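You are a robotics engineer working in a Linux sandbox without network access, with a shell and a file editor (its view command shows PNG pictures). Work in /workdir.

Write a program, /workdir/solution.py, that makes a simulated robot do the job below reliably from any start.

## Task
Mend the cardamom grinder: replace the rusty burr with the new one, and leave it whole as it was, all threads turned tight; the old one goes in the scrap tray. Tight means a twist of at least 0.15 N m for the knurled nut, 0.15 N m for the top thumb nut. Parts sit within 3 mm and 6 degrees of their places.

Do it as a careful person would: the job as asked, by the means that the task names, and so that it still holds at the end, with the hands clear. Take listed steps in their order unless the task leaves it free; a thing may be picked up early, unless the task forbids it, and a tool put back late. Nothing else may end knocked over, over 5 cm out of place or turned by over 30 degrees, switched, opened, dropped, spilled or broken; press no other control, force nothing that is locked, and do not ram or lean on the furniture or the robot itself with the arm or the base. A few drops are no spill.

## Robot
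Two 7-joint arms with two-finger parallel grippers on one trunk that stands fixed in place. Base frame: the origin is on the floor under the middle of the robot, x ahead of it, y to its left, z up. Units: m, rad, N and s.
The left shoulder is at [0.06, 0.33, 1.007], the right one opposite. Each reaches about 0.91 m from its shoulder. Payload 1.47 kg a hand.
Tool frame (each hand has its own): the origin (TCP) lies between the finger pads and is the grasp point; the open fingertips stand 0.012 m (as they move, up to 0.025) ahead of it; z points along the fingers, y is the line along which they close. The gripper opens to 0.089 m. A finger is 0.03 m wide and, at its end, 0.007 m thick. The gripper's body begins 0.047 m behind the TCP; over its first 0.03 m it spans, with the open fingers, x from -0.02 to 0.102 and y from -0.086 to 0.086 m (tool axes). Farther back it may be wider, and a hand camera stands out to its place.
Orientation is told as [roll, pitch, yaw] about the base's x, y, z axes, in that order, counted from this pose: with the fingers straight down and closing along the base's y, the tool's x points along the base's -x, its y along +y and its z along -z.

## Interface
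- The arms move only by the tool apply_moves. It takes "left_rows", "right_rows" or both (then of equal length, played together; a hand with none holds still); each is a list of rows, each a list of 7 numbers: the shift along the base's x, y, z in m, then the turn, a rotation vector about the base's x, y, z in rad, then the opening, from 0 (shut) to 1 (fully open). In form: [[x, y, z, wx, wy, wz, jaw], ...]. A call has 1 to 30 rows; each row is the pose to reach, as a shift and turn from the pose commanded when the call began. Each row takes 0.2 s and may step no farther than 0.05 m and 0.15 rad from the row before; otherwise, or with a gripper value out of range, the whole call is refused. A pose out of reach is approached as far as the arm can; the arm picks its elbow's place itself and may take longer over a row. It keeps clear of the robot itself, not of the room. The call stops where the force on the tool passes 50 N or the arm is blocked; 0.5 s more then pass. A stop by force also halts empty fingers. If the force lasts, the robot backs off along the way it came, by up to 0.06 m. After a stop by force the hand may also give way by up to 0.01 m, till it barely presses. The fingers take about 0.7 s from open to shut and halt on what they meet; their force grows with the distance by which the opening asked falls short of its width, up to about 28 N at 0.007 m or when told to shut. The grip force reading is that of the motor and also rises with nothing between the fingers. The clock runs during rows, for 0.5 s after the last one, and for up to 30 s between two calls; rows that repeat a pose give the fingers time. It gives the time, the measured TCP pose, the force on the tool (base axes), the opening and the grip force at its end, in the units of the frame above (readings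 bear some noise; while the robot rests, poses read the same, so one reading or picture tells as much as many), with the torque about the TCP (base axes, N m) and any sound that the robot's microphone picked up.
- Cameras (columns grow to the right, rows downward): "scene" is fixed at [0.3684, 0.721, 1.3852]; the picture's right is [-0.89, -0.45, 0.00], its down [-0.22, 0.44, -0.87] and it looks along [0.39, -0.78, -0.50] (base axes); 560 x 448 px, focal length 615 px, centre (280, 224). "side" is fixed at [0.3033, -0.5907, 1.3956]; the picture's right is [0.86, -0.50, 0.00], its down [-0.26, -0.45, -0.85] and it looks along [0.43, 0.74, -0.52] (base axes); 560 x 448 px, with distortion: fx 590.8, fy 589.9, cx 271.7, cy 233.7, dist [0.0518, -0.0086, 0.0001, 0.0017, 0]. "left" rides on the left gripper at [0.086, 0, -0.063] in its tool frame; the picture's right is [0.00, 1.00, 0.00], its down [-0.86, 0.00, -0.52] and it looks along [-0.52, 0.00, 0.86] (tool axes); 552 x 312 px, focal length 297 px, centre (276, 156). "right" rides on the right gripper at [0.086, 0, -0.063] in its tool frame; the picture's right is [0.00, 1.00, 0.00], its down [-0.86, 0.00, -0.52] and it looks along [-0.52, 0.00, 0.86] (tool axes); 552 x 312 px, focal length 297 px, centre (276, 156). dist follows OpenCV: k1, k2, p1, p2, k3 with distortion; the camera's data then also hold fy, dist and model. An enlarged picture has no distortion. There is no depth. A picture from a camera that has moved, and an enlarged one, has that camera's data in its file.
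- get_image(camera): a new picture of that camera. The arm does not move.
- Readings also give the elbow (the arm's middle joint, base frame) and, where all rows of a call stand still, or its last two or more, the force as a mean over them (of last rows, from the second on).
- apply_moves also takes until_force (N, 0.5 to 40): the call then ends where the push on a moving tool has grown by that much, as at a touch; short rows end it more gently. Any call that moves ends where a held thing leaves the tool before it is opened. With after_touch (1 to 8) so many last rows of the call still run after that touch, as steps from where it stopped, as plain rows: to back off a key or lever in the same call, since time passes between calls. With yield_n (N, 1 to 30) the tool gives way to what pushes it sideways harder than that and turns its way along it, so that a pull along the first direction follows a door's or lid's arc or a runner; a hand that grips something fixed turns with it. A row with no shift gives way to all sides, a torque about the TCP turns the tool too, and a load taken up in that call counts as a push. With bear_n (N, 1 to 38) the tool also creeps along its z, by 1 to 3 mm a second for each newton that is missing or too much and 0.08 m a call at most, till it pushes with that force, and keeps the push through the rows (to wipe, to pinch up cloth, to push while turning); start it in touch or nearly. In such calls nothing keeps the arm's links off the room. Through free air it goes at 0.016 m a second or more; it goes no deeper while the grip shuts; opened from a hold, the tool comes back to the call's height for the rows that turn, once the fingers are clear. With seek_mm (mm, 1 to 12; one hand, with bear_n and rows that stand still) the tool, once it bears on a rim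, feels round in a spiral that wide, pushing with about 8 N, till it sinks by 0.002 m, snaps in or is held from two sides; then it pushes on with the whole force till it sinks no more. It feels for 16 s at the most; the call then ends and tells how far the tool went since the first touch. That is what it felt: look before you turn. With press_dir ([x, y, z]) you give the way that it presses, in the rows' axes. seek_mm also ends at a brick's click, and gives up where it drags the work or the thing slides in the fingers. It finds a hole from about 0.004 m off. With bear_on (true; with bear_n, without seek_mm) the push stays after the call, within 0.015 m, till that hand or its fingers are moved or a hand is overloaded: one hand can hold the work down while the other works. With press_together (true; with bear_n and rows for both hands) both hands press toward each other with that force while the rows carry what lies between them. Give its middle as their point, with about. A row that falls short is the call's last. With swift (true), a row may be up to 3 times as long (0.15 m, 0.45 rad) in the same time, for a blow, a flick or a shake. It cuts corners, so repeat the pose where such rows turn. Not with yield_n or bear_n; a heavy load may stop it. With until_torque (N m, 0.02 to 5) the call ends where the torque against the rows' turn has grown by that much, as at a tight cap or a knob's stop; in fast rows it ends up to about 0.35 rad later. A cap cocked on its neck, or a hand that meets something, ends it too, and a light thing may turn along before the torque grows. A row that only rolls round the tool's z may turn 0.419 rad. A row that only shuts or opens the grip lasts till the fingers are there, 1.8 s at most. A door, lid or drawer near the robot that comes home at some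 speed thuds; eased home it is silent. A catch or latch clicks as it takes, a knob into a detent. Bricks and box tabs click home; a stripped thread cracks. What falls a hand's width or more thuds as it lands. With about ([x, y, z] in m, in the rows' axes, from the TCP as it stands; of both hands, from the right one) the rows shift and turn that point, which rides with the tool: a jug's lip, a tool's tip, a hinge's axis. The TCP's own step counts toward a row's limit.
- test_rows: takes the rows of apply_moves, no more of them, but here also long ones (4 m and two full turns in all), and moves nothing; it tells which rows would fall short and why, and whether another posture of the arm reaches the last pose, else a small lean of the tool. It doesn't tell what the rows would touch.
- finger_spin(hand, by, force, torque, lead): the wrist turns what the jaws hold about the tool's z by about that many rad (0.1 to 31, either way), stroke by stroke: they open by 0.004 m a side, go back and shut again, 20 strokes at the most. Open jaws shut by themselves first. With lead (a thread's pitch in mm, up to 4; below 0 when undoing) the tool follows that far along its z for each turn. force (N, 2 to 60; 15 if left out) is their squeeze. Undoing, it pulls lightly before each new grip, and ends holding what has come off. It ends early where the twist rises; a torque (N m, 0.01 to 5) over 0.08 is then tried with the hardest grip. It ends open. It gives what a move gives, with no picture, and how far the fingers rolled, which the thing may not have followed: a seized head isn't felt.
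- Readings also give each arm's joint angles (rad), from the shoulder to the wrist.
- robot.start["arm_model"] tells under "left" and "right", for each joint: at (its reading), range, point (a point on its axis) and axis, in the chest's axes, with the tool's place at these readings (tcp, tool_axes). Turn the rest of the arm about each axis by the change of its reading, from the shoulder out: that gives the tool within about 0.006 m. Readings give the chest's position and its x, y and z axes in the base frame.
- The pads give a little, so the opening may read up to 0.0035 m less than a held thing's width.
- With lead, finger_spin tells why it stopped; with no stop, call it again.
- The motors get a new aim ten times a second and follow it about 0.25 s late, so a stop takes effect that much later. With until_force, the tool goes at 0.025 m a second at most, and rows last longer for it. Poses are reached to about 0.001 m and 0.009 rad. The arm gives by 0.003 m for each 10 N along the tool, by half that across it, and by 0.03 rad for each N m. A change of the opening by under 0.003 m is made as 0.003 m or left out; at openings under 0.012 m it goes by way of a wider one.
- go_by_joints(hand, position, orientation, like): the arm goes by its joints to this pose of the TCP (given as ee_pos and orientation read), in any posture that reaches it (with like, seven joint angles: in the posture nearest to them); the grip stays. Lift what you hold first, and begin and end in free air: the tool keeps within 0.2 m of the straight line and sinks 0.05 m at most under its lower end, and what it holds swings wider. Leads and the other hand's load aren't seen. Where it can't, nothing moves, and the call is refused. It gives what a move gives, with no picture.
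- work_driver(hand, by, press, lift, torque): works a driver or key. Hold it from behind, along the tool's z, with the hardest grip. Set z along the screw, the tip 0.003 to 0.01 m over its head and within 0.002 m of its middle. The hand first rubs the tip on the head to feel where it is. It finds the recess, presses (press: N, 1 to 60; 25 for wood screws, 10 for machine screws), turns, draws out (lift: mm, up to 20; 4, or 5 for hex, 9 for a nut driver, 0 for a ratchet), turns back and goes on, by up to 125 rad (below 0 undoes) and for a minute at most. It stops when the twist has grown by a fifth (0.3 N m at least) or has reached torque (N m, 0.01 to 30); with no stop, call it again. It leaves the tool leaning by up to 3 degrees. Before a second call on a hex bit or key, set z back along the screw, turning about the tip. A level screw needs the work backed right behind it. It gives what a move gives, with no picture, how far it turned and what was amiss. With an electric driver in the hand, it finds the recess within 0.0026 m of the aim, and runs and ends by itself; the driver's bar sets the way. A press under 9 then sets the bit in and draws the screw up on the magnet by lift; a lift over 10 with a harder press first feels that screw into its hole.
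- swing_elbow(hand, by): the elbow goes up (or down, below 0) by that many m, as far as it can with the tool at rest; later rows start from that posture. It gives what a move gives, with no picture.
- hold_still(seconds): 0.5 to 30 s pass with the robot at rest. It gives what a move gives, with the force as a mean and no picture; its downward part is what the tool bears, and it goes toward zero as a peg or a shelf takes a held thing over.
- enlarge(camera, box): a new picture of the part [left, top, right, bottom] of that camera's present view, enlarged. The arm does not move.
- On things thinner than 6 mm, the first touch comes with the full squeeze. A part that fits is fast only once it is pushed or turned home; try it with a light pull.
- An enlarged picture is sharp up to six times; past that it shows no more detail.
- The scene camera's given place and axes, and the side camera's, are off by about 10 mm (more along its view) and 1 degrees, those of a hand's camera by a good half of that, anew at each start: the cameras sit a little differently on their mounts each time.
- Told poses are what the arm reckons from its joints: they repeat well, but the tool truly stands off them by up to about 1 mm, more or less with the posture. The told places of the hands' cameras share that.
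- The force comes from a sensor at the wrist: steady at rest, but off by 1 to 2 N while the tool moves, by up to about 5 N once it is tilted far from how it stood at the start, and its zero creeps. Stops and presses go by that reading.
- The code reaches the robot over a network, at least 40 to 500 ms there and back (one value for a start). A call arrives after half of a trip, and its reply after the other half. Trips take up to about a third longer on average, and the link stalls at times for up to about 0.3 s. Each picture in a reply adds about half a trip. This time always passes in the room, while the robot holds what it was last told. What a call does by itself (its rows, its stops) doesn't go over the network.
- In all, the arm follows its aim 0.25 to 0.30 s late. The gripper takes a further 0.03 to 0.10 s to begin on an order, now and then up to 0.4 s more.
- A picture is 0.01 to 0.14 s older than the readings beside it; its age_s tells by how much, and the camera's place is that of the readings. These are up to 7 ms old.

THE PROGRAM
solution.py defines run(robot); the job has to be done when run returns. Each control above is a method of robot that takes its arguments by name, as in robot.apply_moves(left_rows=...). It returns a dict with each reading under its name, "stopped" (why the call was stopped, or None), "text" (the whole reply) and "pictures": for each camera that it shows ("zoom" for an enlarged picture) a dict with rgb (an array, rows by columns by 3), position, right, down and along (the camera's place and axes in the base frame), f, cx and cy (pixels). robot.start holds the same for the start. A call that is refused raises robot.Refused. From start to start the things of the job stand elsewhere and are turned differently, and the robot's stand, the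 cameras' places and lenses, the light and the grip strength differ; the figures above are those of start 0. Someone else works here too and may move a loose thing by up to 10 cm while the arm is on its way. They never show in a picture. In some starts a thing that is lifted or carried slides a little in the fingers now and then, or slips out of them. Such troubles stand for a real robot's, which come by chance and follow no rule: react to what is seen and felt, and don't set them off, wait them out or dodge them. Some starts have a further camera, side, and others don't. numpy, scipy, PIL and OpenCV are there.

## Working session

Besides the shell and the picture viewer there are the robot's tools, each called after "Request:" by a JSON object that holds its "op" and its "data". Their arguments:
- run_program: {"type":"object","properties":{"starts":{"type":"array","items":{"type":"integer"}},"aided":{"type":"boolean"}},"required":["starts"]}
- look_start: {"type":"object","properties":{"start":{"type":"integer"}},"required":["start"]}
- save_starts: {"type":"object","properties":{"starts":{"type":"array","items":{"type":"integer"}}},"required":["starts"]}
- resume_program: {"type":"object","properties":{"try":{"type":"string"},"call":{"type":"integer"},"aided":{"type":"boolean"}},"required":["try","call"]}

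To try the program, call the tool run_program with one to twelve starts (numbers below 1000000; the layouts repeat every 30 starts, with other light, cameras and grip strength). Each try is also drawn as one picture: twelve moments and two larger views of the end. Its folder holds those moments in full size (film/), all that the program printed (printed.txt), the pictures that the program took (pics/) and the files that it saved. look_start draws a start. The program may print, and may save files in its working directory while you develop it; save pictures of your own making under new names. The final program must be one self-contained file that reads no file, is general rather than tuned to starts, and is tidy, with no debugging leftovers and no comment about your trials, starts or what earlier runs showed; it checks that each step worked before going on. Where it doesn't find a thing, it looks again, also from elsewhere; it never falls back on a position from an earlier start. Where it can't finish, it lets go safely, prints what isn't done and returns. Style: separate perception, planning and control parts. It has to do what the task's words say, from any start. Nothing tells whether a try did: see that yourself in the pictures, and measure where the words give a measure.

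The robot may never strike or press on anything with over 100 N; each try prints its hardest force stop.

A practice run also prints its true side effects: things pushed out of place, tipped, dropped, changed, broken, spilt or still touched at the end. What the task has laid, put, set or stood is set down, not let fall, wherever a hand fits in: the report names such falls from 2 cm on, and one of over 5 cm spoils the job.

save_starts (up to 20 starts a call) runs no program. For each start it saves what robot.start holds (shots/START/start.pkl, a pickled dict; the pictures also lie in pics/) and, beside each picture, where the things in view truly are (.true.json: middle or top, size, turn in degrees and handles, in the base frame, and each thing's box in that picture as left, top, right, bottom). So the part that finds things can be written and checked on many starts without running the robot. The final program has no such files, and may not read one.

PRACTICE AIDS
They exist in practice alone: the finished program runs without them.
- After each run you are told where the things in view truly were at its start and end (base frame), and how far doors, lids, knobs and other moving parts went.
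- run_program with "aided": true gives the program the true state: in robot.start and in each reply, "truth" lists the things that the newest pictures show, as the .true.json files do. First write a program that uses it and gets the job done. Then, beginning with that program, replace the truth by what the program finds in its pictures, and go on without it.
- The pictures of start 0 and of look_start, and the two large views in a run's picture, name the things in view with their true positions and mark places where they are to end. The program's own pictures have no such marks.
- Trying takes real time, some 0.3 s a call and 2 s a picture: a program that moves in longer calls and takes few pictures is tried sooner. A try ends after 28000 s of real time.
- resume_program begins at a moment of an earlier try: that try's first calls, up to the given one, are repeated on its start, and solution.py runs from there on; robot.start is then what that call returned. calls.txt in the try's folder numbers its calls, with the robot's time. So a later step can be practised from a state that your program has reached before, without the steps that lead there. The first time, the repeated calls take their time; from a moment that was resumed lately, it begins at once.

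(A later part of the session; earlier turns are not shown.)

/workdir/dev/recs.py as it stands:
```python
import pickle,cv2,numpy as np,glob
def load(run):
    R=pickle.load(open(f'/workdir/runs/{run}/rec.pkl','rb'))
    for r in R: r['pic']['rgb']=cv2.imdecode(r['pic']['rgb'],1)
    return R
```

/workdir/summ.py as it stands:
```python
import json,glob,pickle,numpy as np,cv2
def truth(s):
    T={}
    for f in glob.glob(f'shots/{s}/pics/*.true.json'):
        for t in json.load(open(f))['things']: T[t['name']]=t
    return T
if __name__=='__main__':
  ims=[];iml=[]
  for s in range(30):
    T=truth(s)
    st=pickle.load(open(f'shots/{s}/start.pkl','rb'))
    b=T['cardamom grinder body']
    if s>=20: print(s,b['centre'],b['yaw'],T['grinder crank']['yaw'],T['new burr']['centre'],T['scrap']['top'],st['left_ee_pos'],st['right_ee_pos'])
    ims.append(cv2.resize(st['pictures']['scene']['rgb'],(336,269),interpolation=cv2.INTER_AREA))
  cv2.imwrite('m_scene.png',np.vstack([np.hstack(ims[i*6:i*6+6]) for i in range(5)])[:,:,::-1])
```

```bash
cd /workdir && cat src/60_job.py; cat build.sh lg.sh; ls dev
```

```text
# ======================================================================================
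# The job
# ======================================================================================

Load = namedtuple('Load', 'part in_hand')


class Job:
    FIRST_GUESS = np.array([0.695, 0.07, 0.74])
    ATTEMPTS = 7
    CRANK_DRAG = 0.17

    def __init__(self, robot):
        self.arm, self.camera, self.scene = Arm(robot), Camera(robot), Scene()
        self.load = None
        self.yaws = {}
        self.done = []

    # ---- Seeing ------------------------------------------------------------------------

    def dressed(self, view):
        self.arm.align(view.tool)
        view.in_the_way = [Thing(finger_solids(self.arm.opening), view.tool)]
        if self.load:
            view.in_the_way += self.load.part.at(view.tool * self.load.in_hand)
        return view

    def look(self, point, radius):
        return self.dressed(self.camera.close_up(self.arm.tool, point, radius))

    def overviews(self):
        """Overviews of the work from one lookout after another."""
        for pose in lookouts(self.scene.mat.p if self.scene.mat else self.FIRST_GUESS):
            if self.scene.body:
                self.travel(pose, FULL_OPENING)
            else:
                self.arm.unfold(pose)
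            yield self.dressed(self.camera.overview())

    def get_bearings(self):
        """Find the grinder, learn from it how the camera sits, and then find the rest."""
        scene = self.scene
        self.arm.clear_other_arm()
        for overview in self.overviews():
            scene.mat, scene.mat_halves = find_mat(overview, self.FIRST_GUESS[2]) or (None, None)
            fit = scene.mat and find_grinder(overview, scene)
            if borne_out(fit, 0.5):
                break
        else:
            raise Stuck('the grinder is not to be seen')
        scene.body = fit.frame
        self.calibrate_camera()
        overview.camera = overview.told * self.camera.mount
        scene.mat, scene.mat_halves = find_mat(overview, scene.body.p[2])
        if not self.take_stock(overview, [NEW_BURR]):
            self.survey(NEW_BURR)

    def calibrate_camera(self):
        scene = self.scene
        for _ in range(3):
            sightings = []
            for pose in calibration_poses(scene.body):
                if pose.lean == self.arm.aim.lean == 0 and apart(pose.p, self.arm.aim.p) < 0.003:
                    self.arm.play(self.arm.rolled(pose.heading - self.arm.aim.heading, 0.0))
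                else:
                    self.arm.fly([pose], 0.045)
                view = self.look(scene.body.p + UP * 0.12, 0.085)
                fit = track(view, scene.grinder, scene.body, 0.02 if sightings else 0.035,
                            LOOSELY * [1, 1, 2, 0.3, 0.3, 1], rises=span(-0.024, 0.024, 0.006))
                if not sightings:
                    scene.body = Frame.upright(fit.frame.p, fit.frame.yaw)
                    for part in (HOPPER, CRANK):
                        place = fit.frame * scene.stack[part]
                        place = best_yaw(view, part.at(place), place)
                        place = refine(view, part.at, place, STANDING, scene.things([part])).frame
                        scene.stack[part] = Frame.upright(UP * part.seat, place.yaw - fit.frame.yaw)
                if borne_out(fit, 0.5):
                    sightings.append((view, Frame(fit.frame.p, fit.frame.R)))
            if len(sightings) == 4:
                self.camera.mount, scene.body, miss = calibrate(sightings, scene.grinder)
                if miss < 0.8:
                    self.yaws = {part: frame.yaw for part, frame in scene.stack.items()}
                    return
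            fit = find_grinder(next(self.overviews()), scene)
            scene.body = fit.frame if borne_out(fit, 0.5) else scene.body
        raise Stuck('the pictures of the grinder do not agree')

    def take_stock(self, view, wanted):
        """Note where an overview shows the things. Tells whether it leaves none wanted."""
        scene = self.scene
        fit = track_grinder(view, scene)
        if not borne_out(fit):
            fit = find_grinder(view, scene)
        if borne_out(fit):
            scene.body = Frame.upright((*fit.frame.p[:2], scene.mat.p[2]), fit.frame.yaw)
        scene.tray = find_tray(view, scene.mat.p[2]) or scene.tray
        for part in [part for part in scene.loose if part not in wanted]:
            fit = track_loose(view, scene, part, 0.004)
            if fit.count > 45 and fit.support < 0.45:
                scene.forget(part)
                wanted.append(part)
        for part in list(wanted):
            fit = find_loose(view, scene, part, scene.mat.p, 0.42)
            if borne_out(fit, 0.65) and fit.count > 40:
                scene.loose[part] = fit.frame
                wanted.remove(part)
        return scene.tray is not None and not wanted

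    def survey(self, *wanted):
        """Look over the whole work, from one place after another, till all is accounted for."""
        wanted = list(wanted)
        for view in self.overviews():
            self.scene.surprises = []
            for part in wanted:
                self.scene.forget(part)
            if self.take_stock(view, wanted):
                return
        raise Stuck(f'the {wanted[0].name if wanted else "tray"} is not to be seen')

    def sight_grinder(self, view):
        fit = track_grinder(view, self.scene)
        if not borne_out(fit, 0.5):
            self.survey()
            raise Mishap('the grinder was not where it had been')
        self.scene.body = fit.frame

    def sight_on_shaft(self, part, pose):
        """Look at a part from over the shaft; note and tell whether it is on it."""
        scene = self.scene
        self.travel(self.over_shaft(pose), part.opening)
        view = self.look(scene.body.p + UP * max(part.seat, 0.09), 0.062)
        expected = scene.stack.get(part, Frame(UP * part.seat))
        self.sight_grinder(view)
        fit = track_on_shaft(view, scene, part, expected.p[2] - 0.002, expected.p[2] + 0.002,
                             scene.body.yaw + expected.yaw, 0.4)
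        if not borne_out(fit):
            fit = track_on_shaft(view, scene, part, part.seat - 0.002, SHAFT_TOP,
                                 scene.body.yaw, np.pi)
        scene.forget(part)
        if borne_out(fit):
            scene.stack[part] = scene.body.inverse() * fit.frame
        return borne_out(fit)

    def sight_load(self, view):
        """Measure how the held part sits in the fingers."""
        part, in_hand = self.load
        view.in_the_way = view.in_the_way[:1]
        fit = track(view, part.at, view.tool * in_hand, 0.005, LOOSELY,
                    rises=span(-0.008, 0.002, 0.001))
        if borne_out(fit, 0.45):
            self.load = Load(part, view.tool.inverse() * fit.frame)
        view.in_the_way += part.at(view.tool * self.load.in_hand)

    # ---- Moving about ------------------------------------------------------------------

    def travel(self, goal, opening=None):
        """Go to a pose round or over the things; with a part in hand, low and gently."""
        arm, goal = self.arm, within_reach(goal)
        if self.load:
            points = np.vstack([hand_points(arm.opening),
                                self.load.in_hand.out(self.load.part.surface)])
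            margin, gap, step = 0.014, 0.006, 0.024
        else:
            points = hand_points(max(arm.opening, opening))
            margin, gap, step = 0.020, 0.020, 0.045
            if opening > arm.jaw + 0.02:
                self.rise()
            arm.jaw = opening
        terrain = Terrain(self.scene, self.scene.obstacles())
        arm.fly(plan_path(terrain, points, arm.aim, goal, margin, gap), step)

    def rise(self, height=0.0):
        """Draw the open fingers straight up, out of the things and at least to this height."""
        arm, terrain = self.arm, Terrain(self.scene, self.scene.obstacles(), known=0.2)
        cloud = arm.aim.frame.out(hand_points(arm.opening)) - arm.aim.p
        lift = max(terrain.lift(cloud, arm.aim.p, 0.020) + 0.015, height - arm.aim.p[2])
        if lift > 0:
            arm.fly([within_reach(arm.aim.shifted(UP * lift * s)) for s in (0.5, 1)], 0.03)

    def over_shaft(self, pose):
        return pose.at_height(self.scene.body.p[2] + 0.208)

    def working_lean(self, part):
        frame = self.scene.body * Frame.upright(UP * part.seat, self.yaws.get(part, 0.0))
        return plan_shaft_grasp(self.scene, part, frame).lean

    # ---- Taking and putting ------------------------------------------------------------

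    def reach_down(self, part, frame, grasp):
        """Bring the open fingers down round a part."""
        self.arm.fly([grasp.shifted(UP * (part.height - part.grip + 0.004))], 0.03)
        if self.arm.lower(grasp) > 0.003:
            raise Mishap('the fingers met something')

    def hold(self, part, frame):
        self.scene.forget(part)
        if not part.period:
            frame = frame.moved(spin=UP * (self.arm.aim.heading - frame.yaw))
        self.load = Load(part, self.arm.tool.inverse() * frame)

    def take_off(self, part):
        """Take a part off the shaft."""
        arm, scene = self.arm, self.scene
        if not self.sight_on_shaft(part, plan_shaft_grasp(scene, part, scene.place_of(part))):
            raise Mishap('it is not on the shaft')
        frame = scene.place_of(part)
        if part.pitch:
            frame = Frame.upright((*scene.body.p[:2], frame.p[2]))
        grasp = plan_shaft_grasp(scene, part, frame)
        self.reach_down(part, frame, grasp)
        if part.pitch:
            turns = THREAD_TURNS - max(0.0, scene.stack[part].p[2] - part.seat - MM) / part.pitch
            arm.unscrew(part, turns)
            frame = Frame.upright(frame.p + arm.aim.p - grasp.p)
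        else:
            unloaded = arm.force
            arm.shut_on(part.width)
            arm.yield_sideways(unloaded)
        self.hold(part, frame)
        top = arm.aim.shifted(UP * (scene.body.p[2] + OVER_SHAFT - frame.p[2]))
        arm.fly([top], 0.012)

    def pick_up(self, part, lean):
        """Pick up a part that stands loose; tells whether it could be with this lean."""
        arm, scene = self.arm, self.scene
        for _ in range(4):
            frame, grasp = scene.loose[part], plan_pick(scene, part, lean)
            if grasp is None:
                raise Stuck(f'there is no room to grip the {part.name}')
            self.travel(grasp.shifted(UP * (HOVER - min(part.grip, 0.02))), part.opening)
            fit = track_loose(self.look(frame.p + UP * part.height / 2, 0.06), scene, part, 0.008)
            if not borne_out(fit):
                self.survey(part)
                continue
            scene.loose[part] = fit.frame
            swing = wrap(fit.frame.yaw - frame.yaw) if part.period else 0.0
            if apart(fit.frame.p, frame.p) < 0.004 and abs(swing) < 0.1:
                break
        else:
            raise Mishap('it is not where it seemed to be')
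        grasp = grasp_pose(part, fit.frame.p, grasp.heading + swing, grasp.lean)
        self.reach_down(part, fit.frame, grasp)
        arm.shut_on(part.width)
        self.hold(part, fit.frame)
        arm.fly([within_reach(arm.aim.shifted(UP * rise)) for rise in (0.025, 0.05)], 0.016)
        return abs(grasp.lean - lean) < 0.05

    def set_down(self, spot, ground):
        """Stand the held part on a spot, if the ground there has the colour that it should."""
        arm, scene, part = self.arm, self.scene, self.load.part
        pose = placing_pose(self.load.in_hand, *spot)
        self.travel(pose.shifted(UP * 0.062 - 0.02 * level(spot.heading)))
        view = self.look(spot.foot + UP * 0.03, 0.07)
        self.sight_load(view)
        footprint = Frame.upright(*spot).out(underside(part.surface) * [1, 1, 0])
        around = np.vstack([footprint + shift for shift in circle(0.005, 4)]
                           + [spot.foot + circle(part.width / 2 + 0.014, 24)])
        around = around[scene.on_mat(around, 0.003)]
        if not ground_looks(view, ground, around, scene.grinder(scene.body) + [
                thing for thing in scene.strewn() if ground is is_blue]):
            scene.surprises.append(spot.foot)
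            raise Mishap('the place for it had changed')
        pose = placing_pose(self.load.in_hand, *spot)
        self.travel(pose.shifted(UP * 0.012))
        for _ in range(3):
            if arm.lower(pose.shifted(-UP * 0.005), 2.5) < 0.008:
                break
        else:
            arm.move([pose.shifted(UP * 0.06)], 0.012)
            scene.surprises.append(spot.foot)
            raise Mishap('something is under it')
        frame = self.let_go()
        scene.loose[part] = Frame.upright((*frame.p[:2], spot.foot[2]), frame.yaw)
        self.rise(arm.aim.p[2] + 0.05)
        fit = track_loose(self.look(spot.foot + UP * part.height / 2, 0.06), scene, part, 0.008)
        if not borne_out(fit):
            scene.forget(part)
            raise Mishap('it does not stand where it was put')
        scene.loose[part] = fit.frame

    def let_go(self):
        """Open the fingers; tells where the part was."""
        part, in_hand = self.load
        frame, self.load = self.arm.tool * in_hand, None
        self.arm.open(part.opening)
        return frame

    def park(self):
        """Stand the held part on the mat, leaving room for those still to come off."""
        part = self.load.part
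        later = [other for other in self.scene.stack
                 if other is not RUSTY_BURR and RUSTY_BURR in self.scene.stack]
        leans = {other: self.working_lean(other) for other in later}
        lean = placing_pose(self.load.in_hand, np.zeros(3), 0.0).lean
        spots = plan_parking(self.scene, {**leans, part: lean}) or plan_parking(self.scene, {part: lean})
        if not spots:
            raise Stuck(f'there is no room on the mat for the {part.name}')
        self.set_down(spots[part], is_blue)

    def insertion_pose(self, height, yaw, nudge=(0.0, 0.0, 0.0)):
        """The pose that holds the part on the shaft's axis with its foot at this height."""
        part, in_hand = self.load
        body = self.scene.body
        foot = body.p + UP * height + nudge
        askew = (placing_pose(in_hand, foot, 0.0).frame * in_hand).yaw
        headings = shaft_headings(self.scene, part, body.yaw + yaw - askew)
        top = body.p + UP * OVER_SHAFT
        return placing_pose(in_hand, foot, max(
            headings, key=lambda h: min(0.002, spare_reach(*placing_pose(in_hand, top, h)))))

    def put_on(self, yaw):
        """Slide the held part down the shaft to its seat, or a nut to the start of its thread."""
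        arm, scene, part = self.arm, self.scene, self.load.part
        self.travel(self.insertion_pose(OVER_SHAFT + 0.002, yaw))
        view = self.look(scene.body.p + UP * 0.15, 0.06)
        self.sight_load(view)
        self.sight_grinder(view)
        arm.fly([within_reach(self.insertion_pose(SHAFT_TOP + 0.004, yaw))], 0.012)
        rest = part.seat + THREAD_TURNS * part.pitch
        for nudge in (np.zeros(3), np.zeros(3), *circle(1.2 * MM, 5), *circle(2.2 * MM, 6)):
            goal = self.insertion_pose(rest - 0.003, yaw, nudge)
            if apart(goal.p, arm.aim.p) > 0.8 * MM:
                arm.move([arm.aim.shifted(UP * 0.002), goal.at_height(arm.aim.p[2] + 0.002)], 0.002)
            if arm.lower(goal) < 0.0055:
                break
        else:
            arm.fly([self.insertion_pose(OVER_SHAFT, yaw)], 0.012)
            raise Mishap('it does not go onto the shaft')
        if part.pitch:
            self.start_thread()
        frame = self.let_go()
        scene.stack[part] = Frame.upright(UP * rest, frame.yaw - scene.body.yaw)

    def start_thread(self):
        """Give the held nut a first part of a turn about its own axis."""
        arm, in_hand = self.arm, self.load.in_hand
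        foot = (arm.aim.frame * in_hand).p - UP * 0.7 * MM
        arm.move([placing_pose(in_hand, foot, arm.aim.heading - angle)
                  for angle in span(0, 1.0, 0.25)], 0.003)

    def screw_home(self, nut):
        """Run a nut that is on the shaft down its thread, and tighten it."""
        arm, scene = self.arm, self.scene
        frame = Frame(scene.body.p + UP * scene.stack[nut].p[2])
        grasp = grasp_pose(nut, frame.p, azimuth(frame.p), 0.0)
        if np.linalg.norm(arm.aim.p - grasp.p) > 0.012:
            self.travel(self.over_shaft(grasp), nut.opening)
            self.reach_down(nut, frame, grasp)
        else:
            arm.fly([grasp._replace(heading=arm.aim.heading)], 0.003)
        arm.run_down(nut, (frame.p[2] - scene.body.p[2] - nut.seat) / nut.pitch - 0.2)
        scene.stack[nut] = Frame(UP * nut.seat)
        twist = arm.tighten(nut)
        arm.open(nut.opening)
        if twist < TIGHT + 0.02:
            raise Mishap(f'it bore a twist of only {twist:.2f} N m')
        print(f'The {nut.name} is tight: {twist:.2f} N m.')

    # ---- The steps ---------------------------------------------------------------------

    def take(self, part):
        """Get the part into the fingers, held as the shaft needs it."""
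        if self.load:
            return
        if part in self.scene.stack:
            self.take_off(part)
        elif not self.pick_up(part, self.working_lean(part)):
            self.park()
            if not self.pick_up(part, self.working_lean(part)):
                raise Mishap('it could not be gripped the right way')

    def remove(self, part):
        self.take(part)
        self.park()
        if self.scene.surprises:
            self.survey()

    def scrap(self, part):
        if self.load and self.scene.surprises:
            self.park()
        if self.scene.surprises:
            self.survey()
        self.take(part)
        spot = plan_scrapping(self.scene, part, placing_pose(self.load.in_hand, np.zeros(3), 0).lean)
        if spot is None:
            raise Stuck('the tray is out of reach')
        self.set_down(spot, is_red)

    def seated(self, part, slack=0.0):
        frame = self.scene.stack.get(part)
        return (frame is not None and -0.002 < frame.p[2] - part.seat < 0.002 + slack
                and apart(frame.p, (0, 0)) < 0.0025 and frame.tilt < (0.17 if part is CRANK else 0.07))

    def fit(self, part):
        arm, scene = self.arm, self.scene
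        if not self.seated(part, THREAD_TURNS * part.pitch):
            self.take(part)
            self.put_on(self.yaws.get(part, 0.0) + self.CRANK_DRAG * (part is CRANK))
        if part.pitch:
            self.screw_home(part)
        pose = plan_shaft_grasp(scene, part, scene.place_of(part))
        self.rise()
        if not (self.sight_on_shaft(part, pose) and self.seated(part)):
            raise Mishap('it does not sit on its seat')

    def recover(self, part, mishap):
        """Find out how things stand after a mishap."""
        arm, scene = self.arm, self.scene
        if isinstance(mishap, Slipped):
            self.load = None
            scene.forget(part)
        if self.load:
            return
        arm.open(min(FULL_OPENING, max(arm.opening, part.width) + 0.013))
        self.rise()
        if part in scene.loose or not self.sight_on_shaft(part, plan_shaft_grasp(scene, part, scene.body)):
            self.survey(part)

    def persist(self, step, part):
        """Carry out a step, trying again after each mishap."""
        mishap = None
        for _ in range(self.ATTEMPTS):
            try:
                if mishap:
                    self.recover(part, mishap)
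                step(part)
                self.done.append((step.__name__, part))
                return
            except Mishap as trouble:
                print(f'Trouble with the {part.name}: {trouble}.')
                mishap = trouble
        raise Stuck(f'the {part.name} gave trouble again and again')

    def steps(self):
        return ([(self.remove, part) for part in reversed(ABOVE_BURR)] + [(self.scrap, RUSTY_BURR)]
                + [(self.fit, part) for part in (NEW_BURR, *ABOVE_BURR)])

    def work(self):
        self.get_bearings()
        for step, part in self.steps():
            self.persist(step, part)

    def withdraw(self):
        """Put down what is held and take the hand away from the work."""
        if self.load:
            self.park()
        if self.scene.body:
            self.arm.open(self.arm.opening + 0.013)
            self.rise()
            self.travel(next(lookouts(self.scene.mat.p)), FULL_OPENING)


def run(robot):
    job = Job(robot)
    for stage in (job.work, job.withdraw):
        try:
            stage()
        except (Mishap, Stuck, robot.Refused) as reason:
            print(f'Stopped: {reason}.')
    undone = [f'{step.__name__} the {part.name}' for step, part in job.steps()
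              if (step.__name__, part) not in job.done]
    print('Not done: ' + ', '.join(undone) + '.' if undone else 'The grinder is mended.')
#!/bin/sh
# build.sh            -> final solution.py ; build.sh dev [extra.py] -> with logging harness (+ experiment)
cd /workdir; cat src/*.py > solution.py
[ "$1" = dev ] && cat dev/harness.py $2 $3 >> solution.py
python3 -c "import ast;ast.parse(open('solution.py').read())" && python3 -B -c "import solution" && wc -l solution.py
#!/bin/sh
# lg.sh run [from-pattern] : compact log without the strokes
sed -n "/${2:-##}/,\$p" /workdir/runs/$1/log.txt | grep -v 'unscrew\|run_down>regrip' | sed 's/stopped in row \([0-9]*\) (left hand)/STOP\1/; s/the force on the tool changed/force/; s/ q7=[^ ]*//; s/[a-z_]*>\([a-z_]*>[a-z_]* \)/\1/; s/[a-z_]*>\([a-z_]*>[a-z_]* \)/\1/; s/[a-z_]*>\([a-z_]*>[a-z_]* \)/\1/; s/, / /g; s/\([^0-9]\)0\./\1./g; s/   */ /g' | cut -c1-${3:-170}
aided.py
ba.py
dims.py
e1.py
e2.py
e3.py
e4.py
e5.py
ed.py
eng.py
harness.py
kin.py
layouts.py
lib0.py
lib1.py
mkresume.py
mounts.pkl
recs.py
t_cal.py
t_col.py
t_col2.py
t_hand.py
t_plan.py
v1.py
v2.py
x_hand.py
x_survey.py
```

```bash
cd /workdir && cat dev/harness.py dev/mkresume.py dev/ed.py
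```

```text
# ------------------------------------------------------------------ dev harness
import pickle, sys, time, traceback, inspect
_run = run
_N = {'cardamom grinder body': None, 'top thumb nut': THUMB_NUT, 'grinder crank': CRANK, 'knurled nut': KNURLED_NUT,
      'grinder hopper': HOPPER, 'grinding ring': RING, 'rusty burr': RUSTY_BURR, 'new burr': NEW_BURR}
_NAME = {v: k for k, v in _N.items()}
_C = {p: np.array([0.0305 * (p is CRANK), 0, {CRANK: .030, HOPPER: .058, KNURLED_NUT: .01}.get(p, p.height) / 2]) for p in _NAME if p}
class Spy:
    def __init__(s, robot):
        s.r, s.start, s.Refused = robot, robot.start, robot.Refused
        s.T = {t['name']: t for t in robot.start.get('truth', [])}; s.rec = []; s.job = None; s.last = {}; s.n = 0; s.t = 0; s.cpu = time.process_time()
    def where(s):
        return '>'.join(f.function for f in inspect.stack(0)[::-1] if f.function in WHERE)[-48:]
    def cmp(s, part, f):
        t = s.T.get(_NAME[part])
        if not t or not AIDED: return np.round(f.p, 4), round(np.degrees(f.yaw), 1), round(np.degrees(f.tilt), 1)
        c = f.out(_C[part]) if part else f.p
        e = (c - t['centre']) * 1000
        if not part: e[2] = (c[2] - .737) * 1000
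        return f"e={np.round(e, 1)} yaw={np.degrees(f.yaw):.1f}/{t['yaw']} tilt={np.degrees(f.tilt):.1f}/{t['tilt']}"
    def diffs(s):
        j = s.job; sc = j.scene
        now = {None: sc.body} if sc.body else {}
        now.update(sc.loose)
        if sc.body: now.update(sc.stack)
        for p, f in now.items():
            if s.last.get(p) is not f:
                s.last[p] = f; print('      ~', p.name if p else 'body', 'stack' if p in sc.stack else '', s.cmp(p, sc.place_of(p) if p else f), np.round(f.p * 1000, 1) if p in sc.stack else '')
        if j.load and s.last.get('load') is not j.load:
            s.last['load'] = j.load; print('      ~ load', j.load.part.name, np.round(j.load.in_hand.p * 1000, 1), s.cmp(j.load.part, j.arm.tool * j.load.in_hand))
    def __getattr__(s, name):
        fn = getattr(s.r, name)
        def call(**k):
            s.diffs(); cpu = time.process_time() - s.cpu; s.n += 1
            r = fn(**k); j = s.job; s.t = r.get('time', s.t)
            old = dict(s.T)
            for t in r.get('truth', []): s.T[t['name']] = t
            if r.get('pictures'):
                pic = dict(list(r['pictures'].values())[0]); pic['rgb'] = cv2.imencode('.jpg', pic['rgb'], [cv2.IMWRITE_JPEG_QUALITY, 98, cv2.IMWRITE_JPEG_SAMPLING_FACTOR, cv2.IMWRITE_JPEG_SAMPLING_FACTOR_444])[1]
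                fr = lambda f: f and (f.p, f.R)
                s.rec.append(dict(tag=s.where(), n=s.n, pic=pic, w=j.arm.opening, T=dict(s.T), mount=fr(j.camera.mount), load=j.load and (j.load.part.name, fr(j.load.in_hand)),
                    body=fr(j.scene.body), mat=fr(j.scene.mat), halves=j.scene.mat_halves, tray=fr(j.scene.tray), stack={p.name: fr(f) for p, f in j.scene.stack.items()}, loose={p.name: fr(f) for p, f in j.scene.loose.items()}))
                print(f'{s.n} pic{len(s.rec) - 1} {s.where()}' + (f' cpu={cpu:.1f}' if cpu > .5 else ''))
            elif 'left_ee_pos' in r:
                ex = [l[:60] for l in r['text'].split('\n') if l and not l.startswith(('left', 'right_', 'time', 'chest'))]
                ch = [f"{n[-5:]}{t['centre'] if 'centre' in t else t['top']}y{t['yaw']:.0f}t{t.get('tilt')}" for n, t in s.T.items() if n in old and t != old[n] and (n in _N or n == 'scrap tray')]
                print(f"{s.n} t={s.t} {s.where()} r{len(k.get('left_rows', []))} p={r['left_ee_pos']} q7={r['left_joint angles'][6]} F={r['left_force']} Mz={r['left_moment'][2]} w={r['left_grip_width']}", *ch, *ex, f'cpu={cpu:.1f}' if cpu > .5 else '')
            s.cpu = time.process_time(); return r
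        return call
WHERE = {n for c in (Job, Arm) for n in vars(c)} - {'play', 'move', 'persist', 'work', 'look', 'take', '__init__', 'fly'}
def _logged(name):
    f = globals()[name]
    def g(*a, **k):
        r = f(*a, **k)
        if isinstance(r, Fit): print(f'      {name} sup={r.support:.2f} n={r.count}')
        elif name == 'calibrate': print('      mount', np.round(r[0].p * 1000, 1), np.round(np.degrees(Rotation.from_matrix(r[0].R).as_rotvec()), 2), 'miss', round(r[2], 2))
        else: print('     ', name, r if not isinstance(r, dict) else {p.name: (np.round(v.foot[:2], 3).tolist(), round(v.heading, 2)) for p, v in r.items()})
        return r
    globals()[name] = g
for _n in ('track', 'find_loose', 'find_grinder', 'calibrate', 'plan_parking', 'plan_scrapping', 'ground_looks'): _logged(_n)
SNAPS = {}; RESUME = None
_PN = {p.name: p for p in _NAME if p}
def _fr(f): return f and (f.p.tolist(), f.R.tolist())
def _snap(j):
    sc, a = j.scene, j.arm
    return dict(n=a.robot.n, body=_fr(sc.body), mat=_fr(sc.mat), tray=_fr(sc.tray), halves=sc.mat_halves.tolist(), stack={p.name: _fr(f) for p, f in sc.stack.items()},
        loose={p.name: _fr(f) for p, f in sc.loose.items()}, mount=_fr(j.camera.mount), gains=j.camera.gains.tolist(), aim=(a.aim.p.tolist(), float(a.aim.heading), float(a.aim.lean)), drift=a.drift.tolist(), jaw=float(a.jaw),
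        yaws={p.name: y for p, y in j.yaws.items()}, done=[(s, p.name) for s, p in j.done], T=a.robot.T, f=j.camera.whole.f)
def _restore(j):
    S = RESUME; sc, a = j.scene, j.arm; F = lambda x: x and Frame(*x)
    sc.body, sc.mat, sc.tray, sc.mat_halves = F(S['body']), F(S['mat']), F(S['tray']), np.array(S['halves'])
    sc.stack = {_PN[n]: F(f) for n, f in S['stack'].items()}; sc.loose = {_PN[n]: F(f) for n, f in S['loose'].items()}
    j.camera.mount, j.camera.gains = F(S['mount']), np.array(S['gains']); a.aim = Pose(np.array(S['aim'][0]), *S['aim'][1:]); a.drift = np.array(S['drift']); a.jaw = S['jaw']
    j.yaws = {_PN[n]: y for n, y in S['yaws'].items()}; j.done = [(s, _PN[n]) for s, n in S['done']]; a.robot.T.update(S['T']); a.robot.n += S['n']
_persist = Job.persist
def _persist2(j, step, part):
    key = f'{step.__name__} {part.name}'
    if (step.__name__, part) in j.done: return
    SNAPS[key] = _snap(j); print('##', key, 'call', j.arm.robot.n); _persist(j, step, part)
Job.persist = _persist2
def run(robot):
    global AIDED
    AIDED = 'truth' in robot.start
    out = sys.stdout; sys.stdout = open('log.txt', 'w', buffering=1); np.set_printoptions(suppress=True, precision=4)
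    spy = Spy(robot)
    if RESUME:
        spy.start = dict(robot.hold_still(seconds=.5), pictures=robot.get_image(camera='left')['pictures']); spy.n = 2; Job.get_bearings = _restore
    init = Job.__init__
    def init2(self, r): spy.job = self; init(self, r)
    Job.__init__ = init2
    try: _run(spy); spy.diffs()
    except Exception: traceback.print_exc(file=sys.stdout); traceback.print_exc(file=out, limit=-2)
    pickle.dump(spy.rec, open('rec.pkl', 'wb')); pickle.dump(SNAPS, open('snaps.pkl', 'wb')); sys.stdout.close(); sys.stdout = out
    print(*[l[:110] for l in open('log.txt') if l.startswith(('Trouble', 'Stopped', 'Not done', 'The '))][-8:], 't =', spy.t, sep='')
import pickle,sys
S=pickle.load(open(f'/workdir/runs/{sys.argv[1]}/snaps.pkl','rb'))[sys.argv[2]]
import numpy as np; np.set_printoptions(legacy='1.25')
open('/workdir/dev/x_resume.py','w').write(f'RESUME = {S!r}\n'); print('call',S['n'])
import re
def sub(p,a,b,n=1):
    p='/workdir/'+p; s=open(p).read()
    assert s.count(a)>=1,('NOT FOUND',p,a[:60])
    assert n==0 or s.count(a)==n,('COUNT',s.count(a),p,a[:60])
    open(p,'w').write(s.replace(a,b))
def redef(p,name,new,indent=''):
    "replace the def/class `name` (at this indent) by new text"
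    p='/workdir/'+p; L=open(p).read().split('\n')
    i=[k for k,l in enumerate(L) if re.match(indent+r'(def|class) '+name+r'\b',l)]; assert len(i)==1,(name,i); i=i[0]
    j=i+1
    while j<len(L) and (not L[j].strip() or len(L[j])-len(L[j].lstrip())>len(indent)): j+=1
    while not L[j-1].strip(): j-=1
    if not new.strip():
        while j<len(L) and not L[j].strip(): j+=1
    L[i:j]=new.strip('\n').split('\n') if new.strip() else []; open(p,'w').write('\n'.join(L))
def meth(p,name,new): redef(p,name,new,'    ')
G,M,E,F,P,C,J=['src/%s.py'%n for n in ('10_geometry','20_models','30_edges','32_finding','40_planning','50_control','60_job')]
```

```bash
cd /workdir && ./lg.sh 016_start1 '## fit hopper' 200 | cut -c1-200 | head -120
```

```text
## fit hopper call 170
 ~ body e=[-.1 -2. -.7] yaw=-59.7/-60.0 tilt=.0/0 
 ~ grinding ring stack e=[-.4 -1.1 1. ] yaw=-21.1/-61.0 tilt=1.7/0 [ .3 .8 69.7]
171 t=346.2 pick_up>travel r7 p=[.7217 .2416 .8529] F=[.4 .3 -.4] Mz=.0 w=.0328 
172 pic35 fit>pick_up
 track sup=.96 n=248
 ~ hopper e=[-.1 -1. -1. ] yaw=179.9/.0 tilt=.0/0 
173 t=348.1 pick_up>reach_down r1 p=[.7213 .2413 .8255] F=[.4 .6 -.6] Mz=-.01 w=.0328 
174 t=350.5 reach_down>lower r8 p=[.7213 .2413 .8038] F=[.5 .4 -.2] Mz=.0 w=.0328 
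175 t=352.3 pick_up>shut_on r1 p=[.7214 .2413 .8037] F=[.2 .8 1.2] Mz=.0 w=.0201 
 ~ load hopper [-.3 -.1 66. ] e=[-.1 -1. -1. ] yaw=179.9/.0 tilt=.0/0
176 t=353.8 fit>pick_up r4 p=[.7209 .2417 .8526] F=[.3 .4 -2.2] Mz=-.01 w=.0201 opper[.721 .242 .815]y0t0 
177 t=356.8 put_on>travel r11 p=[.6628 .0944 .9789] F=[.3 .6 -2.2] Mz=.0 w=.0201 opper[.663 .094 .941]y-60t0 
178 pic36 fit>put_on
 track sup=.97 n=135
 track sup=.80 n=365
 ~ body e=[-. -1.9 -.5] yaw=-59.6/-60.0 tilt=.0/0 
 ~ load hopper [-.2 -.2 66.9] e=[-.1 -.9 -.2] yaw=119.9/-60.0 tilt=.6/1
179 t=358.0 fit>put_on r1 p=[.662 .0952 .9736] F=[.4 .5 -1.6] Mz=-.01 w=.0201 opper[.662 .095 .936]y-60t1 
180 t=364.6 put_on>lower r30 p=[.6626 .0955 .8853] F=[1.0 .4 -1.9] Mz=-.01 w=.0201 opper[.663 .095 .848]y-60t0 
181 t=366.2 put_on>lower r3 p=[.6633 .0949 .8797] F=[.6 .3 -.4] Mz=-.01 w=.0201 opper[.663 .095 .842]y-60t0 STOP3: force 
182 t=367.3 let_go>open r1 p=[.6624 .0955 .8799] F=[.5 .6 -.4] Mz=.0 w=.0325 
 ~ hopper stack e=[ . -.9 -.5] yaw=120.1/-60.0 tilt=.0/0 [ . . 76.]
183 t=368.6 fit>rise r3 p=[.6625 .0952 .9421] F=[.4 .4 -.7] Mz=-.01 w=.0325 
184 t=369.4 sight_on_shaft>travel r1 p=[.6625 .095 .9444] F=[.4 .4 -.5] Mz=-.01 w=.0325 
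185 pic37 fit>sight_on_shaft
 track sup=.86 n=539
 track sup=.98 n=243
## fit knurled nut call 185
 ~ body e=[ . -2. -.7] yaw=-59.6/-60.0 tilt=.2/0 
 ~ hopper stack e=[-.4 -1.4 -.6] yaw=120.2/-60.0 tilt=.1/0 [ .1 -.3 76.1]
186 t=372.3 pick_up>travel r9 p=[.6014 .2723 .8312] F=[.2 .2 -.4] Mz=-.01 w=.0456 
187 pic38 fit>pick_up
 track sup=.98 n=92
 ~ knurled nut e=[-1. -1.1 -.7] yaw=.3/98.0 tilt=.1/0 
188 t=373.6 pick_up>reach_down r2 p=[.6016 .272 .7758] F=[.5 .5 .0] Mz=.0 w=.0456 
189 t=375.2 reach_down>lower r5 p=[.601 .2721 .7624] F=[.5 .5 -.5] Mz=.0 w=.0456 
190 t=376.8 pick_up>shut_on r1 p=[.6011 .2721 .7627] F=[.6 .8 -.3] Mz=.0 w=.0337 
 ~ load knurled nut [-.1 .3 26. ] e=[-1. -1.1 -.7] yaw=.3/98.0 tilt=.1/0
191 t=378.3 fit>pick_up r4 p=[.6009 .2719 .813] F=[.5 .5 -1.2] Mz=-.01 w=.0337 d nut[.601 .272 .792]y98t0 
192 t=381.5 put_on>travel r12 p=[.6633 .0953 .9371] F=[.4 .5 -1.3] Mz=.0 w=.0337 d nut[.664 .095 .917]y76t0 
193 pic39 fit>put_on
 track sup=.82 n=92
 track sup=.88 n=457
 ~ body e=[ .2 -1.8 -.8] yaw=-59.8/-60.0 tilt=.2/0 
 ~ load knurled nut [-.3 -. 26.2] e=[-1.3 -.6 -1.9] yaw=-21.5/76.0 tilt=.5/0
194 t=382.6 fit>put_on r1 p=[.6633 .0957 .9328] F=[.5 .7 -1.0] Mz=-.01 w=.0337 d nut[.664 .096 .912]y76t1 
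195 t=385.6 put_on>lower r11 p=[.6632 .0951 .9044] F=[.1 .4 -.4] Mz=.0 w=.0316 body[.664 .095 .82]y-60t0 burr[.663 .095 .82]y79t0 ring[.663 .095 .816]y-61t0 d nut[.664 .095 .883]y92t0 STOP11: force 
196 t=387.8 put_on>start_thread r8 p=[.6635 .0955 .9042] F=[.3 .7 -.5] Mz=-.01 w=.0316 d nut[.664 .095 .883]y35t0 
197 t=388.9 let_go>open r1 p=[.6635 .0954 .9042] F=[.3 .4 -.2] Mz=-.01 w=.0461 
 ~ knurled nut stack e=[-1.2 -1.1 -.3] yaw=-78.4/35.0 tilt=.2/0 [ . . 141.5]
198 t=389.9 fit>screw_home r1 p=[.6636 .0957 .903] F=[.4 .4 -.3] Mz=-.01 w=.0461 
200 t=397.1 screw_home>run_down r14 p=[.6638 .0951 .9026] F=[.4 -.2 -.3] Mz=-.02 w=.0332 d nut[.664 .095 .882]y82t0 
202 t=405.7 screw_home>run_down r14 p=[.6635 .0948 .9012] F=[.1 1.0 -.4] Mz=-.03 w=.034 d nut[.664 .095 .881]y134t0 
204 t=415.4 screw_home>run_down r14 p=[.664 .0948 .8997] F=[.5 .2 -.5] Mz=.02 w=.034 d nut[.664 .095 .88]y-174t0 
206 t=424.4 screw_home>run_down r14 p=[.6638 .0949 .8989] F=[.8 .3 -.5] Mz=.02 w=.0332 d nut[.664 .095 .879]y-122t0 
208 t=432.9 screw_home>run_down r14 p=[.664 .0951 .8985] F=[.7 .1 -.5] Mz=-.04 w=.0316 d nut[.664 .095 .878]y-64t0 
210 t=441.6 screw_home>run_down r14 p=[.6634 .0949 .8975] F=[.6 .5 -.3] Mz=.02 w=.0328 d nut[.664 .095 .877]y-13t0 
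212 t=448.7 screw_home>run_down r8 p=[.6635 .0949 .8963] F=[-.1 1.0 -.6] Mz=-.03 w=.0337 d nut[.664 .095 .876]y169t0 
213 t=451.9 screw_home>run_down r21 p=[.6638 .095 .896] F=[.3 .7 -.6] Mz=-.09 w=.0332 d nut[.664 .095 .876]y90t0 STOP13: the torque grew by the amount 
 ~ knurled nut stack e=[-1.2 -1.1 -.8] yaw=-59.8/90.0 tilt=.2/0 [ . . 134.]
214 t=453.0 tighten>open r1 p=[.6638 .095 .8961] F=[.5 .5 -.6] Mz=-.01 w=.0432 
215 t=455.0 regrip>shut_on r4 p=[.6637 .0949 .8964] F=[.3 .5 -.2] Mz=.07 w=.0332 
216 t=456.3 screw_home>tighten r3 p=[.6637 .0949 .8964] F=[-.3 .4 -.9] Mz=.27 w=.0332 d nut[.664 .095 .876]y86t0 
217 t=457.5 screw_home>tighten r3 p=[.6637 .0949 .8964] F=[.3 -.1 -.8] Mz=.4 w=.0332 d nut[.664 .095 .876]y84t0 
218 t=458.6 screw_home>open r1 p=[.6637 .0949 .8964] F=[.4 .3 -.8] Mz=.0 w=.0464 
The knurled nut is tight: .28 N m.
219 t=459.7 fit>rise r2 p=[.6638 .095 .9405] F=[.6 .2 -.5] Mz=.0 w=.0464 
220 t=462.2 sight_on_shaft>travel r9 p=[.6636 .0945 .9443] F=[.7 .6 -.6] Mz=-.01 w=.0464 
221 pic40 fit>sight_on_shaft
 track sup=.82 n=538
 track sup=.87 n=86
## fit crank call 221
 ~ body e=[-1.2 -1.1 -.8] yaw=-59.7/-60.0 tilt=.1/0 
 ~ knurled nut stack e=[-.5 -.9 -.2] yaw=-59.7/84.0 tilt=.4/0 [ .3 .7 134.6]
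222 t=464.3 pick_up>travel r5 p=[.76 .1729 .8317] F=[.4 .3 -.8] Mz=.0 w=.0352 crank[.801 .107 .752]y-26t0 
223 pic41 fit>pick_up
 track sup=.02 n=89
224 t=467.7 overviews>travel r12 p=[.5892 .0527 1.2382] F=[.9 .6 -.7] Mz=-.06 w=.0887 crank[.805 .079 .752]y-30t0 
225 pic42 fit>pick_up>survey>overviews
226 pic43 fit>pick_up>survey>overviews
227 pic44 fit>pick_up>survey>overviews
228 pic45 fit>pick_up>survey>overviews
 track sup=.82 n=652
 track sup=.98 n=86
 track sup=.97 n=59
 find_loose sup=.97 n=94
Stopped: there is no room to grip the crank.
 ~ body e=[-2.1 -1.5 -.8] yaw=-59.8/-60.0 tilt=.0/0 
 ~ crank e=[-1.1 -1.7 -.8] yaw=-29.7/-30.0 tilt=.0/0 
229 t=470.4 withdraw>open r1 p=[.589 .0527 1.2388] F=[.6 .6 -.4] Mz=-.05 w=.0887 cpu=1.1
230 t=471.3 withdraw>travel r1 p=[.5904 .0529 1.2377] F=[.5 .8 -.4] Mz=-.06 w=.0887 
Not done: fit the crank fit the thumb nut.
```

```bash
cd /workdir && grep -n 'opper\[' runs/016_start1/log.txt | tail -8 | cut -c1-260; ls runs/016_start1; cat runs/016_start1/printed.txt; python3 - <<'E'
import sys; sys.path.insert(0,'dev')
from recs import *
R=load('016_start1')
for i in (0,37,39,40,41,45):
    T=R[i]['T']; print(i,{n[-8:]:(t.get('centre'),t.get('yaw')) for n,t in T.items() if 'hopper' in n})
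E
```

```text
170:96 t=229.8 remove>park>set_down>let_go>open r1 p=[0.7208, 0.2412, 0.8024] q7=0.11 F=[0.3, 0.2, -0.3] Mz=-0.01 w=0.0325 opper[0.721, 0.242, 0.766]y0t0 
319:176 t=353.8 fit>pick_up r4 p=[0.7209, 0.2417, 0.8526] q7=0.103 F=[0.3, 0.4, -2.2] Mz=-0.01 w=0.0201 opper[0.721, 0.242, 0.815]y0t0 
320:177 t=356.8 fit>put_on>travel r11 p=[0.6628, 0.0944, 0.9789] q7=-0.63 F=[0.3, 0.6, -2.2] Mz=0.0 w=0.0201 opper[0.663, 0.094, 0.941]y-60t0 
326:179 t=358.0 fit>put_on r1 p=[0.662, 0.0952, 0.9736] q7=-0.63 F=[0.4, 0.5, -1.6] Mz=-0.01 w=0.0201 opper[0.662, 0.095, 0.936]y-60t1 
327:180 t=364.6 fit>put_on>lower r30 p=[0.6626, 0.0955, 0.8853] q7=-0.623 F=[1.0, 0.4, -1.9] Mz=-0.01 w=0.0201 opper[0.663, 0.095, 0.848]y-60t0 
328:181 t=366.2 fit>put_on>lower r3 p=[0.6633, 0.0949, 0.8797] q7=-0.621 F=[0.6, 0.3, -0.4] Mz=-0.01 w=0.0201 opper[0.663, 0.095, 0.842]y-60t0 stopped in row 3 (left hand): the force on the tool changed  
362:201 t=402.2 fit>screw_home>run_down>regrip>shut_on r16 p=[0.6635, 0.0949, 0.9023] q7=2.522 F=[0.1, 0.1, -0.3] Mz=0.03 w=0.034 opper[0.664, 0.095, 0.842]y-60t0 
370:209 t=437.6 fit>screw_home>run_down>regrip>shut_on r16 p=[0.6636, 0.095, 0.8986] q7=2.52 F=[0.7, 0.3, -0.6] Mz=0.02 w=0.0328 opper[0.663, 0.095, 0.842]y-54t0 
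calls.txt
film
film.png
log.txt
pics
printed.txt
rec.pkl
snaps.pkl
solution.py
The knurled nut is tight: 0.28 N m.
Stopped: there is no room to grip the crank.
Not done: fit the crank, fit the thumb nut.
t =471.3
0 {'r hopper': ([0.663, 0.095, 0.842], -60.0)}
37 {'r hopper': ([0.663, 0.095, 0.842], -60.0)}
39 {'r hopper': ([0.663, 0.095, 0.842], -60.0)}
40 {'r hopper': ([0.663, 0.095, 0.842], -54.0)}
41 {'r hopper': ([0.663, 0.095, 0.842], -54.0)}
45 {'r hopper': ([0.663, 0.095, 0.842], -54.0)}
```

```bash
cd /workdir && cat dev/dims.py dev/layouts.py dev/t_plan.py dev/recs.py mont.py
```

```text
from eng import *; loadsrc(globals(),'40')
from recs import load; from mont import mont; import pickle,sys
np.set_printoptions(suppress=True,precision=2,linewidth=170)
PARTS={'top thumb nut':THUMB_NUT,'grinder crank':CRANK,'knurled nut':KNURLED_NUT,'grinder hopper':HOPPER,'grinding ring':RING,'rusty burr':RUSTY_BURR,'new burr':NEW_BURR}
BYNAME={p.name:p for p in PARTS.values()}
def tframe(T,n):
    t=T[n]; c=np.array(t['centre'],float); y=np.radians(t['yaw'])
    if n=='cardamom grinder body': c[2]=0.737; return Frame.upright(c,y)
    R=turn(UP*y)
    if n=='grinder crank':
        R=R@turn([0,np.radians(t['tilt']),0]); return Frame(c-R@[0.0305,0,0.015],R)
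    return Frame(c-UP*PARTS[n].height/2,R)
def mosaic(R,i):
    t=[R[i+k]['pic'] for k in range(4)]
    return {**t[0],'rgb':np.vstack([np.hstack([t[0]['rgb'],t[1]['rgb']]),np.hstack([t[2]['rgb'],t[3]['rgb']])])}
def scene_of(r):
    sc=Scene(); F=lambda x:x and Frame(*x)
    sc.body,sc.mat,sc.tray,sc.mat_halves=F(r['body']),F(r['mat']),F(r['tray']),r['halves']
    sc.stack={BYNAME[n]:F(f) for n,f in r['stack'].items()}; sc.loose={BYNAME[n]:F(f) for n,f in r['loose'].items()}
    return sc
def view_of(R,i,whole=False):
    r=R[i]; v=View(mosaic(R,i) if whole else r['pic'],Frame(*r['mount']),white_balance(mosaic(R,0)['rgb']))
    v.in_the_way=[Thing(finger_solids(r['w']),v.tool)]
    return v
def overlay(view,things,others=(),k=2,tag=''):
    im=cv2.resize(((np.clip(view.rgb/255,0,1)**.7)*255).astype(np.uint8)[:,:,::-1],None,fx=k,fy=k,interpolation=cv2.INTER_CUBIC)
    if things:
        P,Tn=visible_edges(view,things,others); n,o,f=nearest_edges(view,P,Tn,2.)
        for u,ok in zip(view.project(P),f&(abs(o)<1.3)): cv2.circle(im,tuple(int(x) for x in np.clip((u+.5)*k*8-4,-1e5,1e5)),10,(0,255,0) if ok else (0,0,255),-1,cv2.LINE_AA,3)
    cv2.putText(im,tag,(3,22),0,.8,(0,255,255),2); return im
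from dims import *
import os; os.chdir('/workdir')
from summ import truth
MATS={0:(.705,.061,-92),1:(.702,.053,-90),2:(.705,.08,-89),3:(.646,.131,-90),4:(.718,.116,-90),5:(.664,.017,-93),8:(.7,.06,-90),10:(.674,.018,-91),16:(.721,.111,-87),19:(.64,.211,-90),21:(.695,.063,-92),22:(.721,.072,-92),26:(.654,.114,-88),27:(.647,.109,-93)}
def layout(s):
    T=truth(s); sc=Scene(); sc.body=tframe(T,'cardamom grinder body')
    if s in MATS: x,y,a=MATS[s]
    else:
        st=pickle.load(open(f'shots/{s}/start.pkl','rb'))['pictures']['scene']
        g=white_balance(st['rgb']); v=View(st,Frame(),1 if g is None else g); m,h=find_mat(v,.737)
        fit=track(v,sc.grinder,sc.body,.04,[.003]*3+[.01]*3); d=sc.body.p-fit.frame.p
        x,y,a=m.p[0]+d[0],m.p[1]+d[1],np.degrees(m.yaw)
        if __name__=='__main__': print(s,m.p,h,d,a)
    sc.mat=Frame.upright((x,y,.737),np.radians(a)); sc.mat_halves=np.array([.269,.149])
    t=T['scrap']; sc.tray=Frame.upright((*t['top'][:2],.737),np.radians(t['yaw']+90))
    sc.loose[NEW_BURR]=tframe(T,'new burr'); sc.stack[CRANK]=Frame.upright(UP*CRANK.seat,np.radians(-30))
    return sc
if __name__=='__main__':
    np.set_printoptions(precision=3)
    for s in range(30): layout(s)
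from layouts import *
import time
def wl(sc,p): return plan_shaft_grasp(sc,p,sc.place_of(p))
ims=[]
for s in range(30):
    sc=layout(s); sc.loose[NEW_BURR]=Frame.upright(sc.loose[NEW_BURR].p,-.5); t=time.time()
    G={p:wl(sc,p) for p in [RUSTY_BURR,*ABOVE_BURR]}
    sp=[round(1000*spare_reach(*g.shifted(UP*(OVER_SHAFT-p.seat)))) for p,g in G.items()]
    leans={p:G[p].lean for p in ABOVE_BURR}
    spots=plan_parking(sc,leans); t=time.time()-t
    scr=plan_scrapping(sc,RUSTY_BURR,.66)
    if spots:
        for p,x in spots.items(): sc.forget(p); sc.loose[p]=Frame.upright(*x)
    sc.forget(RUSTY_BURR)
    g=plan_pick(sc,NEW_BURR,.66); room=g and Terrain(sc,sc.things(without=[NEW_BURR])).room(hand_points(NEW_BURR.opening),g)
    print(s,'spare',sp,'hopper lean',leans[HOPPER],'park',spots and [round(apart(x.foot,sc.body.p),2) for x in spots.values()],'%.1fs'%t,'scrap',scr and round(apart(scr.foot,sc.tray.p),3),'pick',g and (g.lean,round(g.heading-azimuth(g.p),2)),room)
    T=Terrain(sc,sc.things()); h=T.heights[170:390,110:450][::-1,::-1]
    im=cv2.applyColorMap(np.clip((h-.72)*1400,0,255).astype(np.uint8),cv2.COLORMAP_TURBO); cv2.putText(im,str(s),(3,18),0,.6,(255,255,255),2); ims.append(im)
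mont(ims,'/workdir/m.png',5,220)
import pickle,cv2,numpy as np,glob
def load(run):
    R=pickle.load(open(f'/workdir/runs/{run}/rec.pkl','rb'))
    for r in R: r['pic']['rgb']=cv2.imdecode(r['pic']['rgb'],1)
    return R
import sys,cv2,numpy as np
def mont(files,out,cols=3,h=448):
    ims=[cv2.imread(f) if isinstance(f,str) else f for f in files]
    ims=[cv2.resize(i,(int(i.shape[1]*h/i.shape[0]),h),interpolation=cv2.INTER_CUBIC if h>i.shape[0] else cv2.INTER_AREA) for i in ims]
    w=max(i.shape[1] for i in ims)
    rows=(len(ims)+cols-1)//cols
    M=np.zeros((rows*h,cols*w,3),np.uint8)
    for k,i in enumerate(ims):
        i=i.copy()
        if isinstance(files[k],str): cv2.putText(i,files[k].split('/')[-1],(3,12),0,.4,(0,255,255))
        M[k//cols*h:k//cols*h+h,k%cols*w:k%cols*w+i.shape[1]]=i
    cv2.imwrite(out,M)
if __name__=='__main__':
    mont(sys.argv[4:],sys.argv[1],int(sys.argv[2]),int(sys.argv[3]))
```

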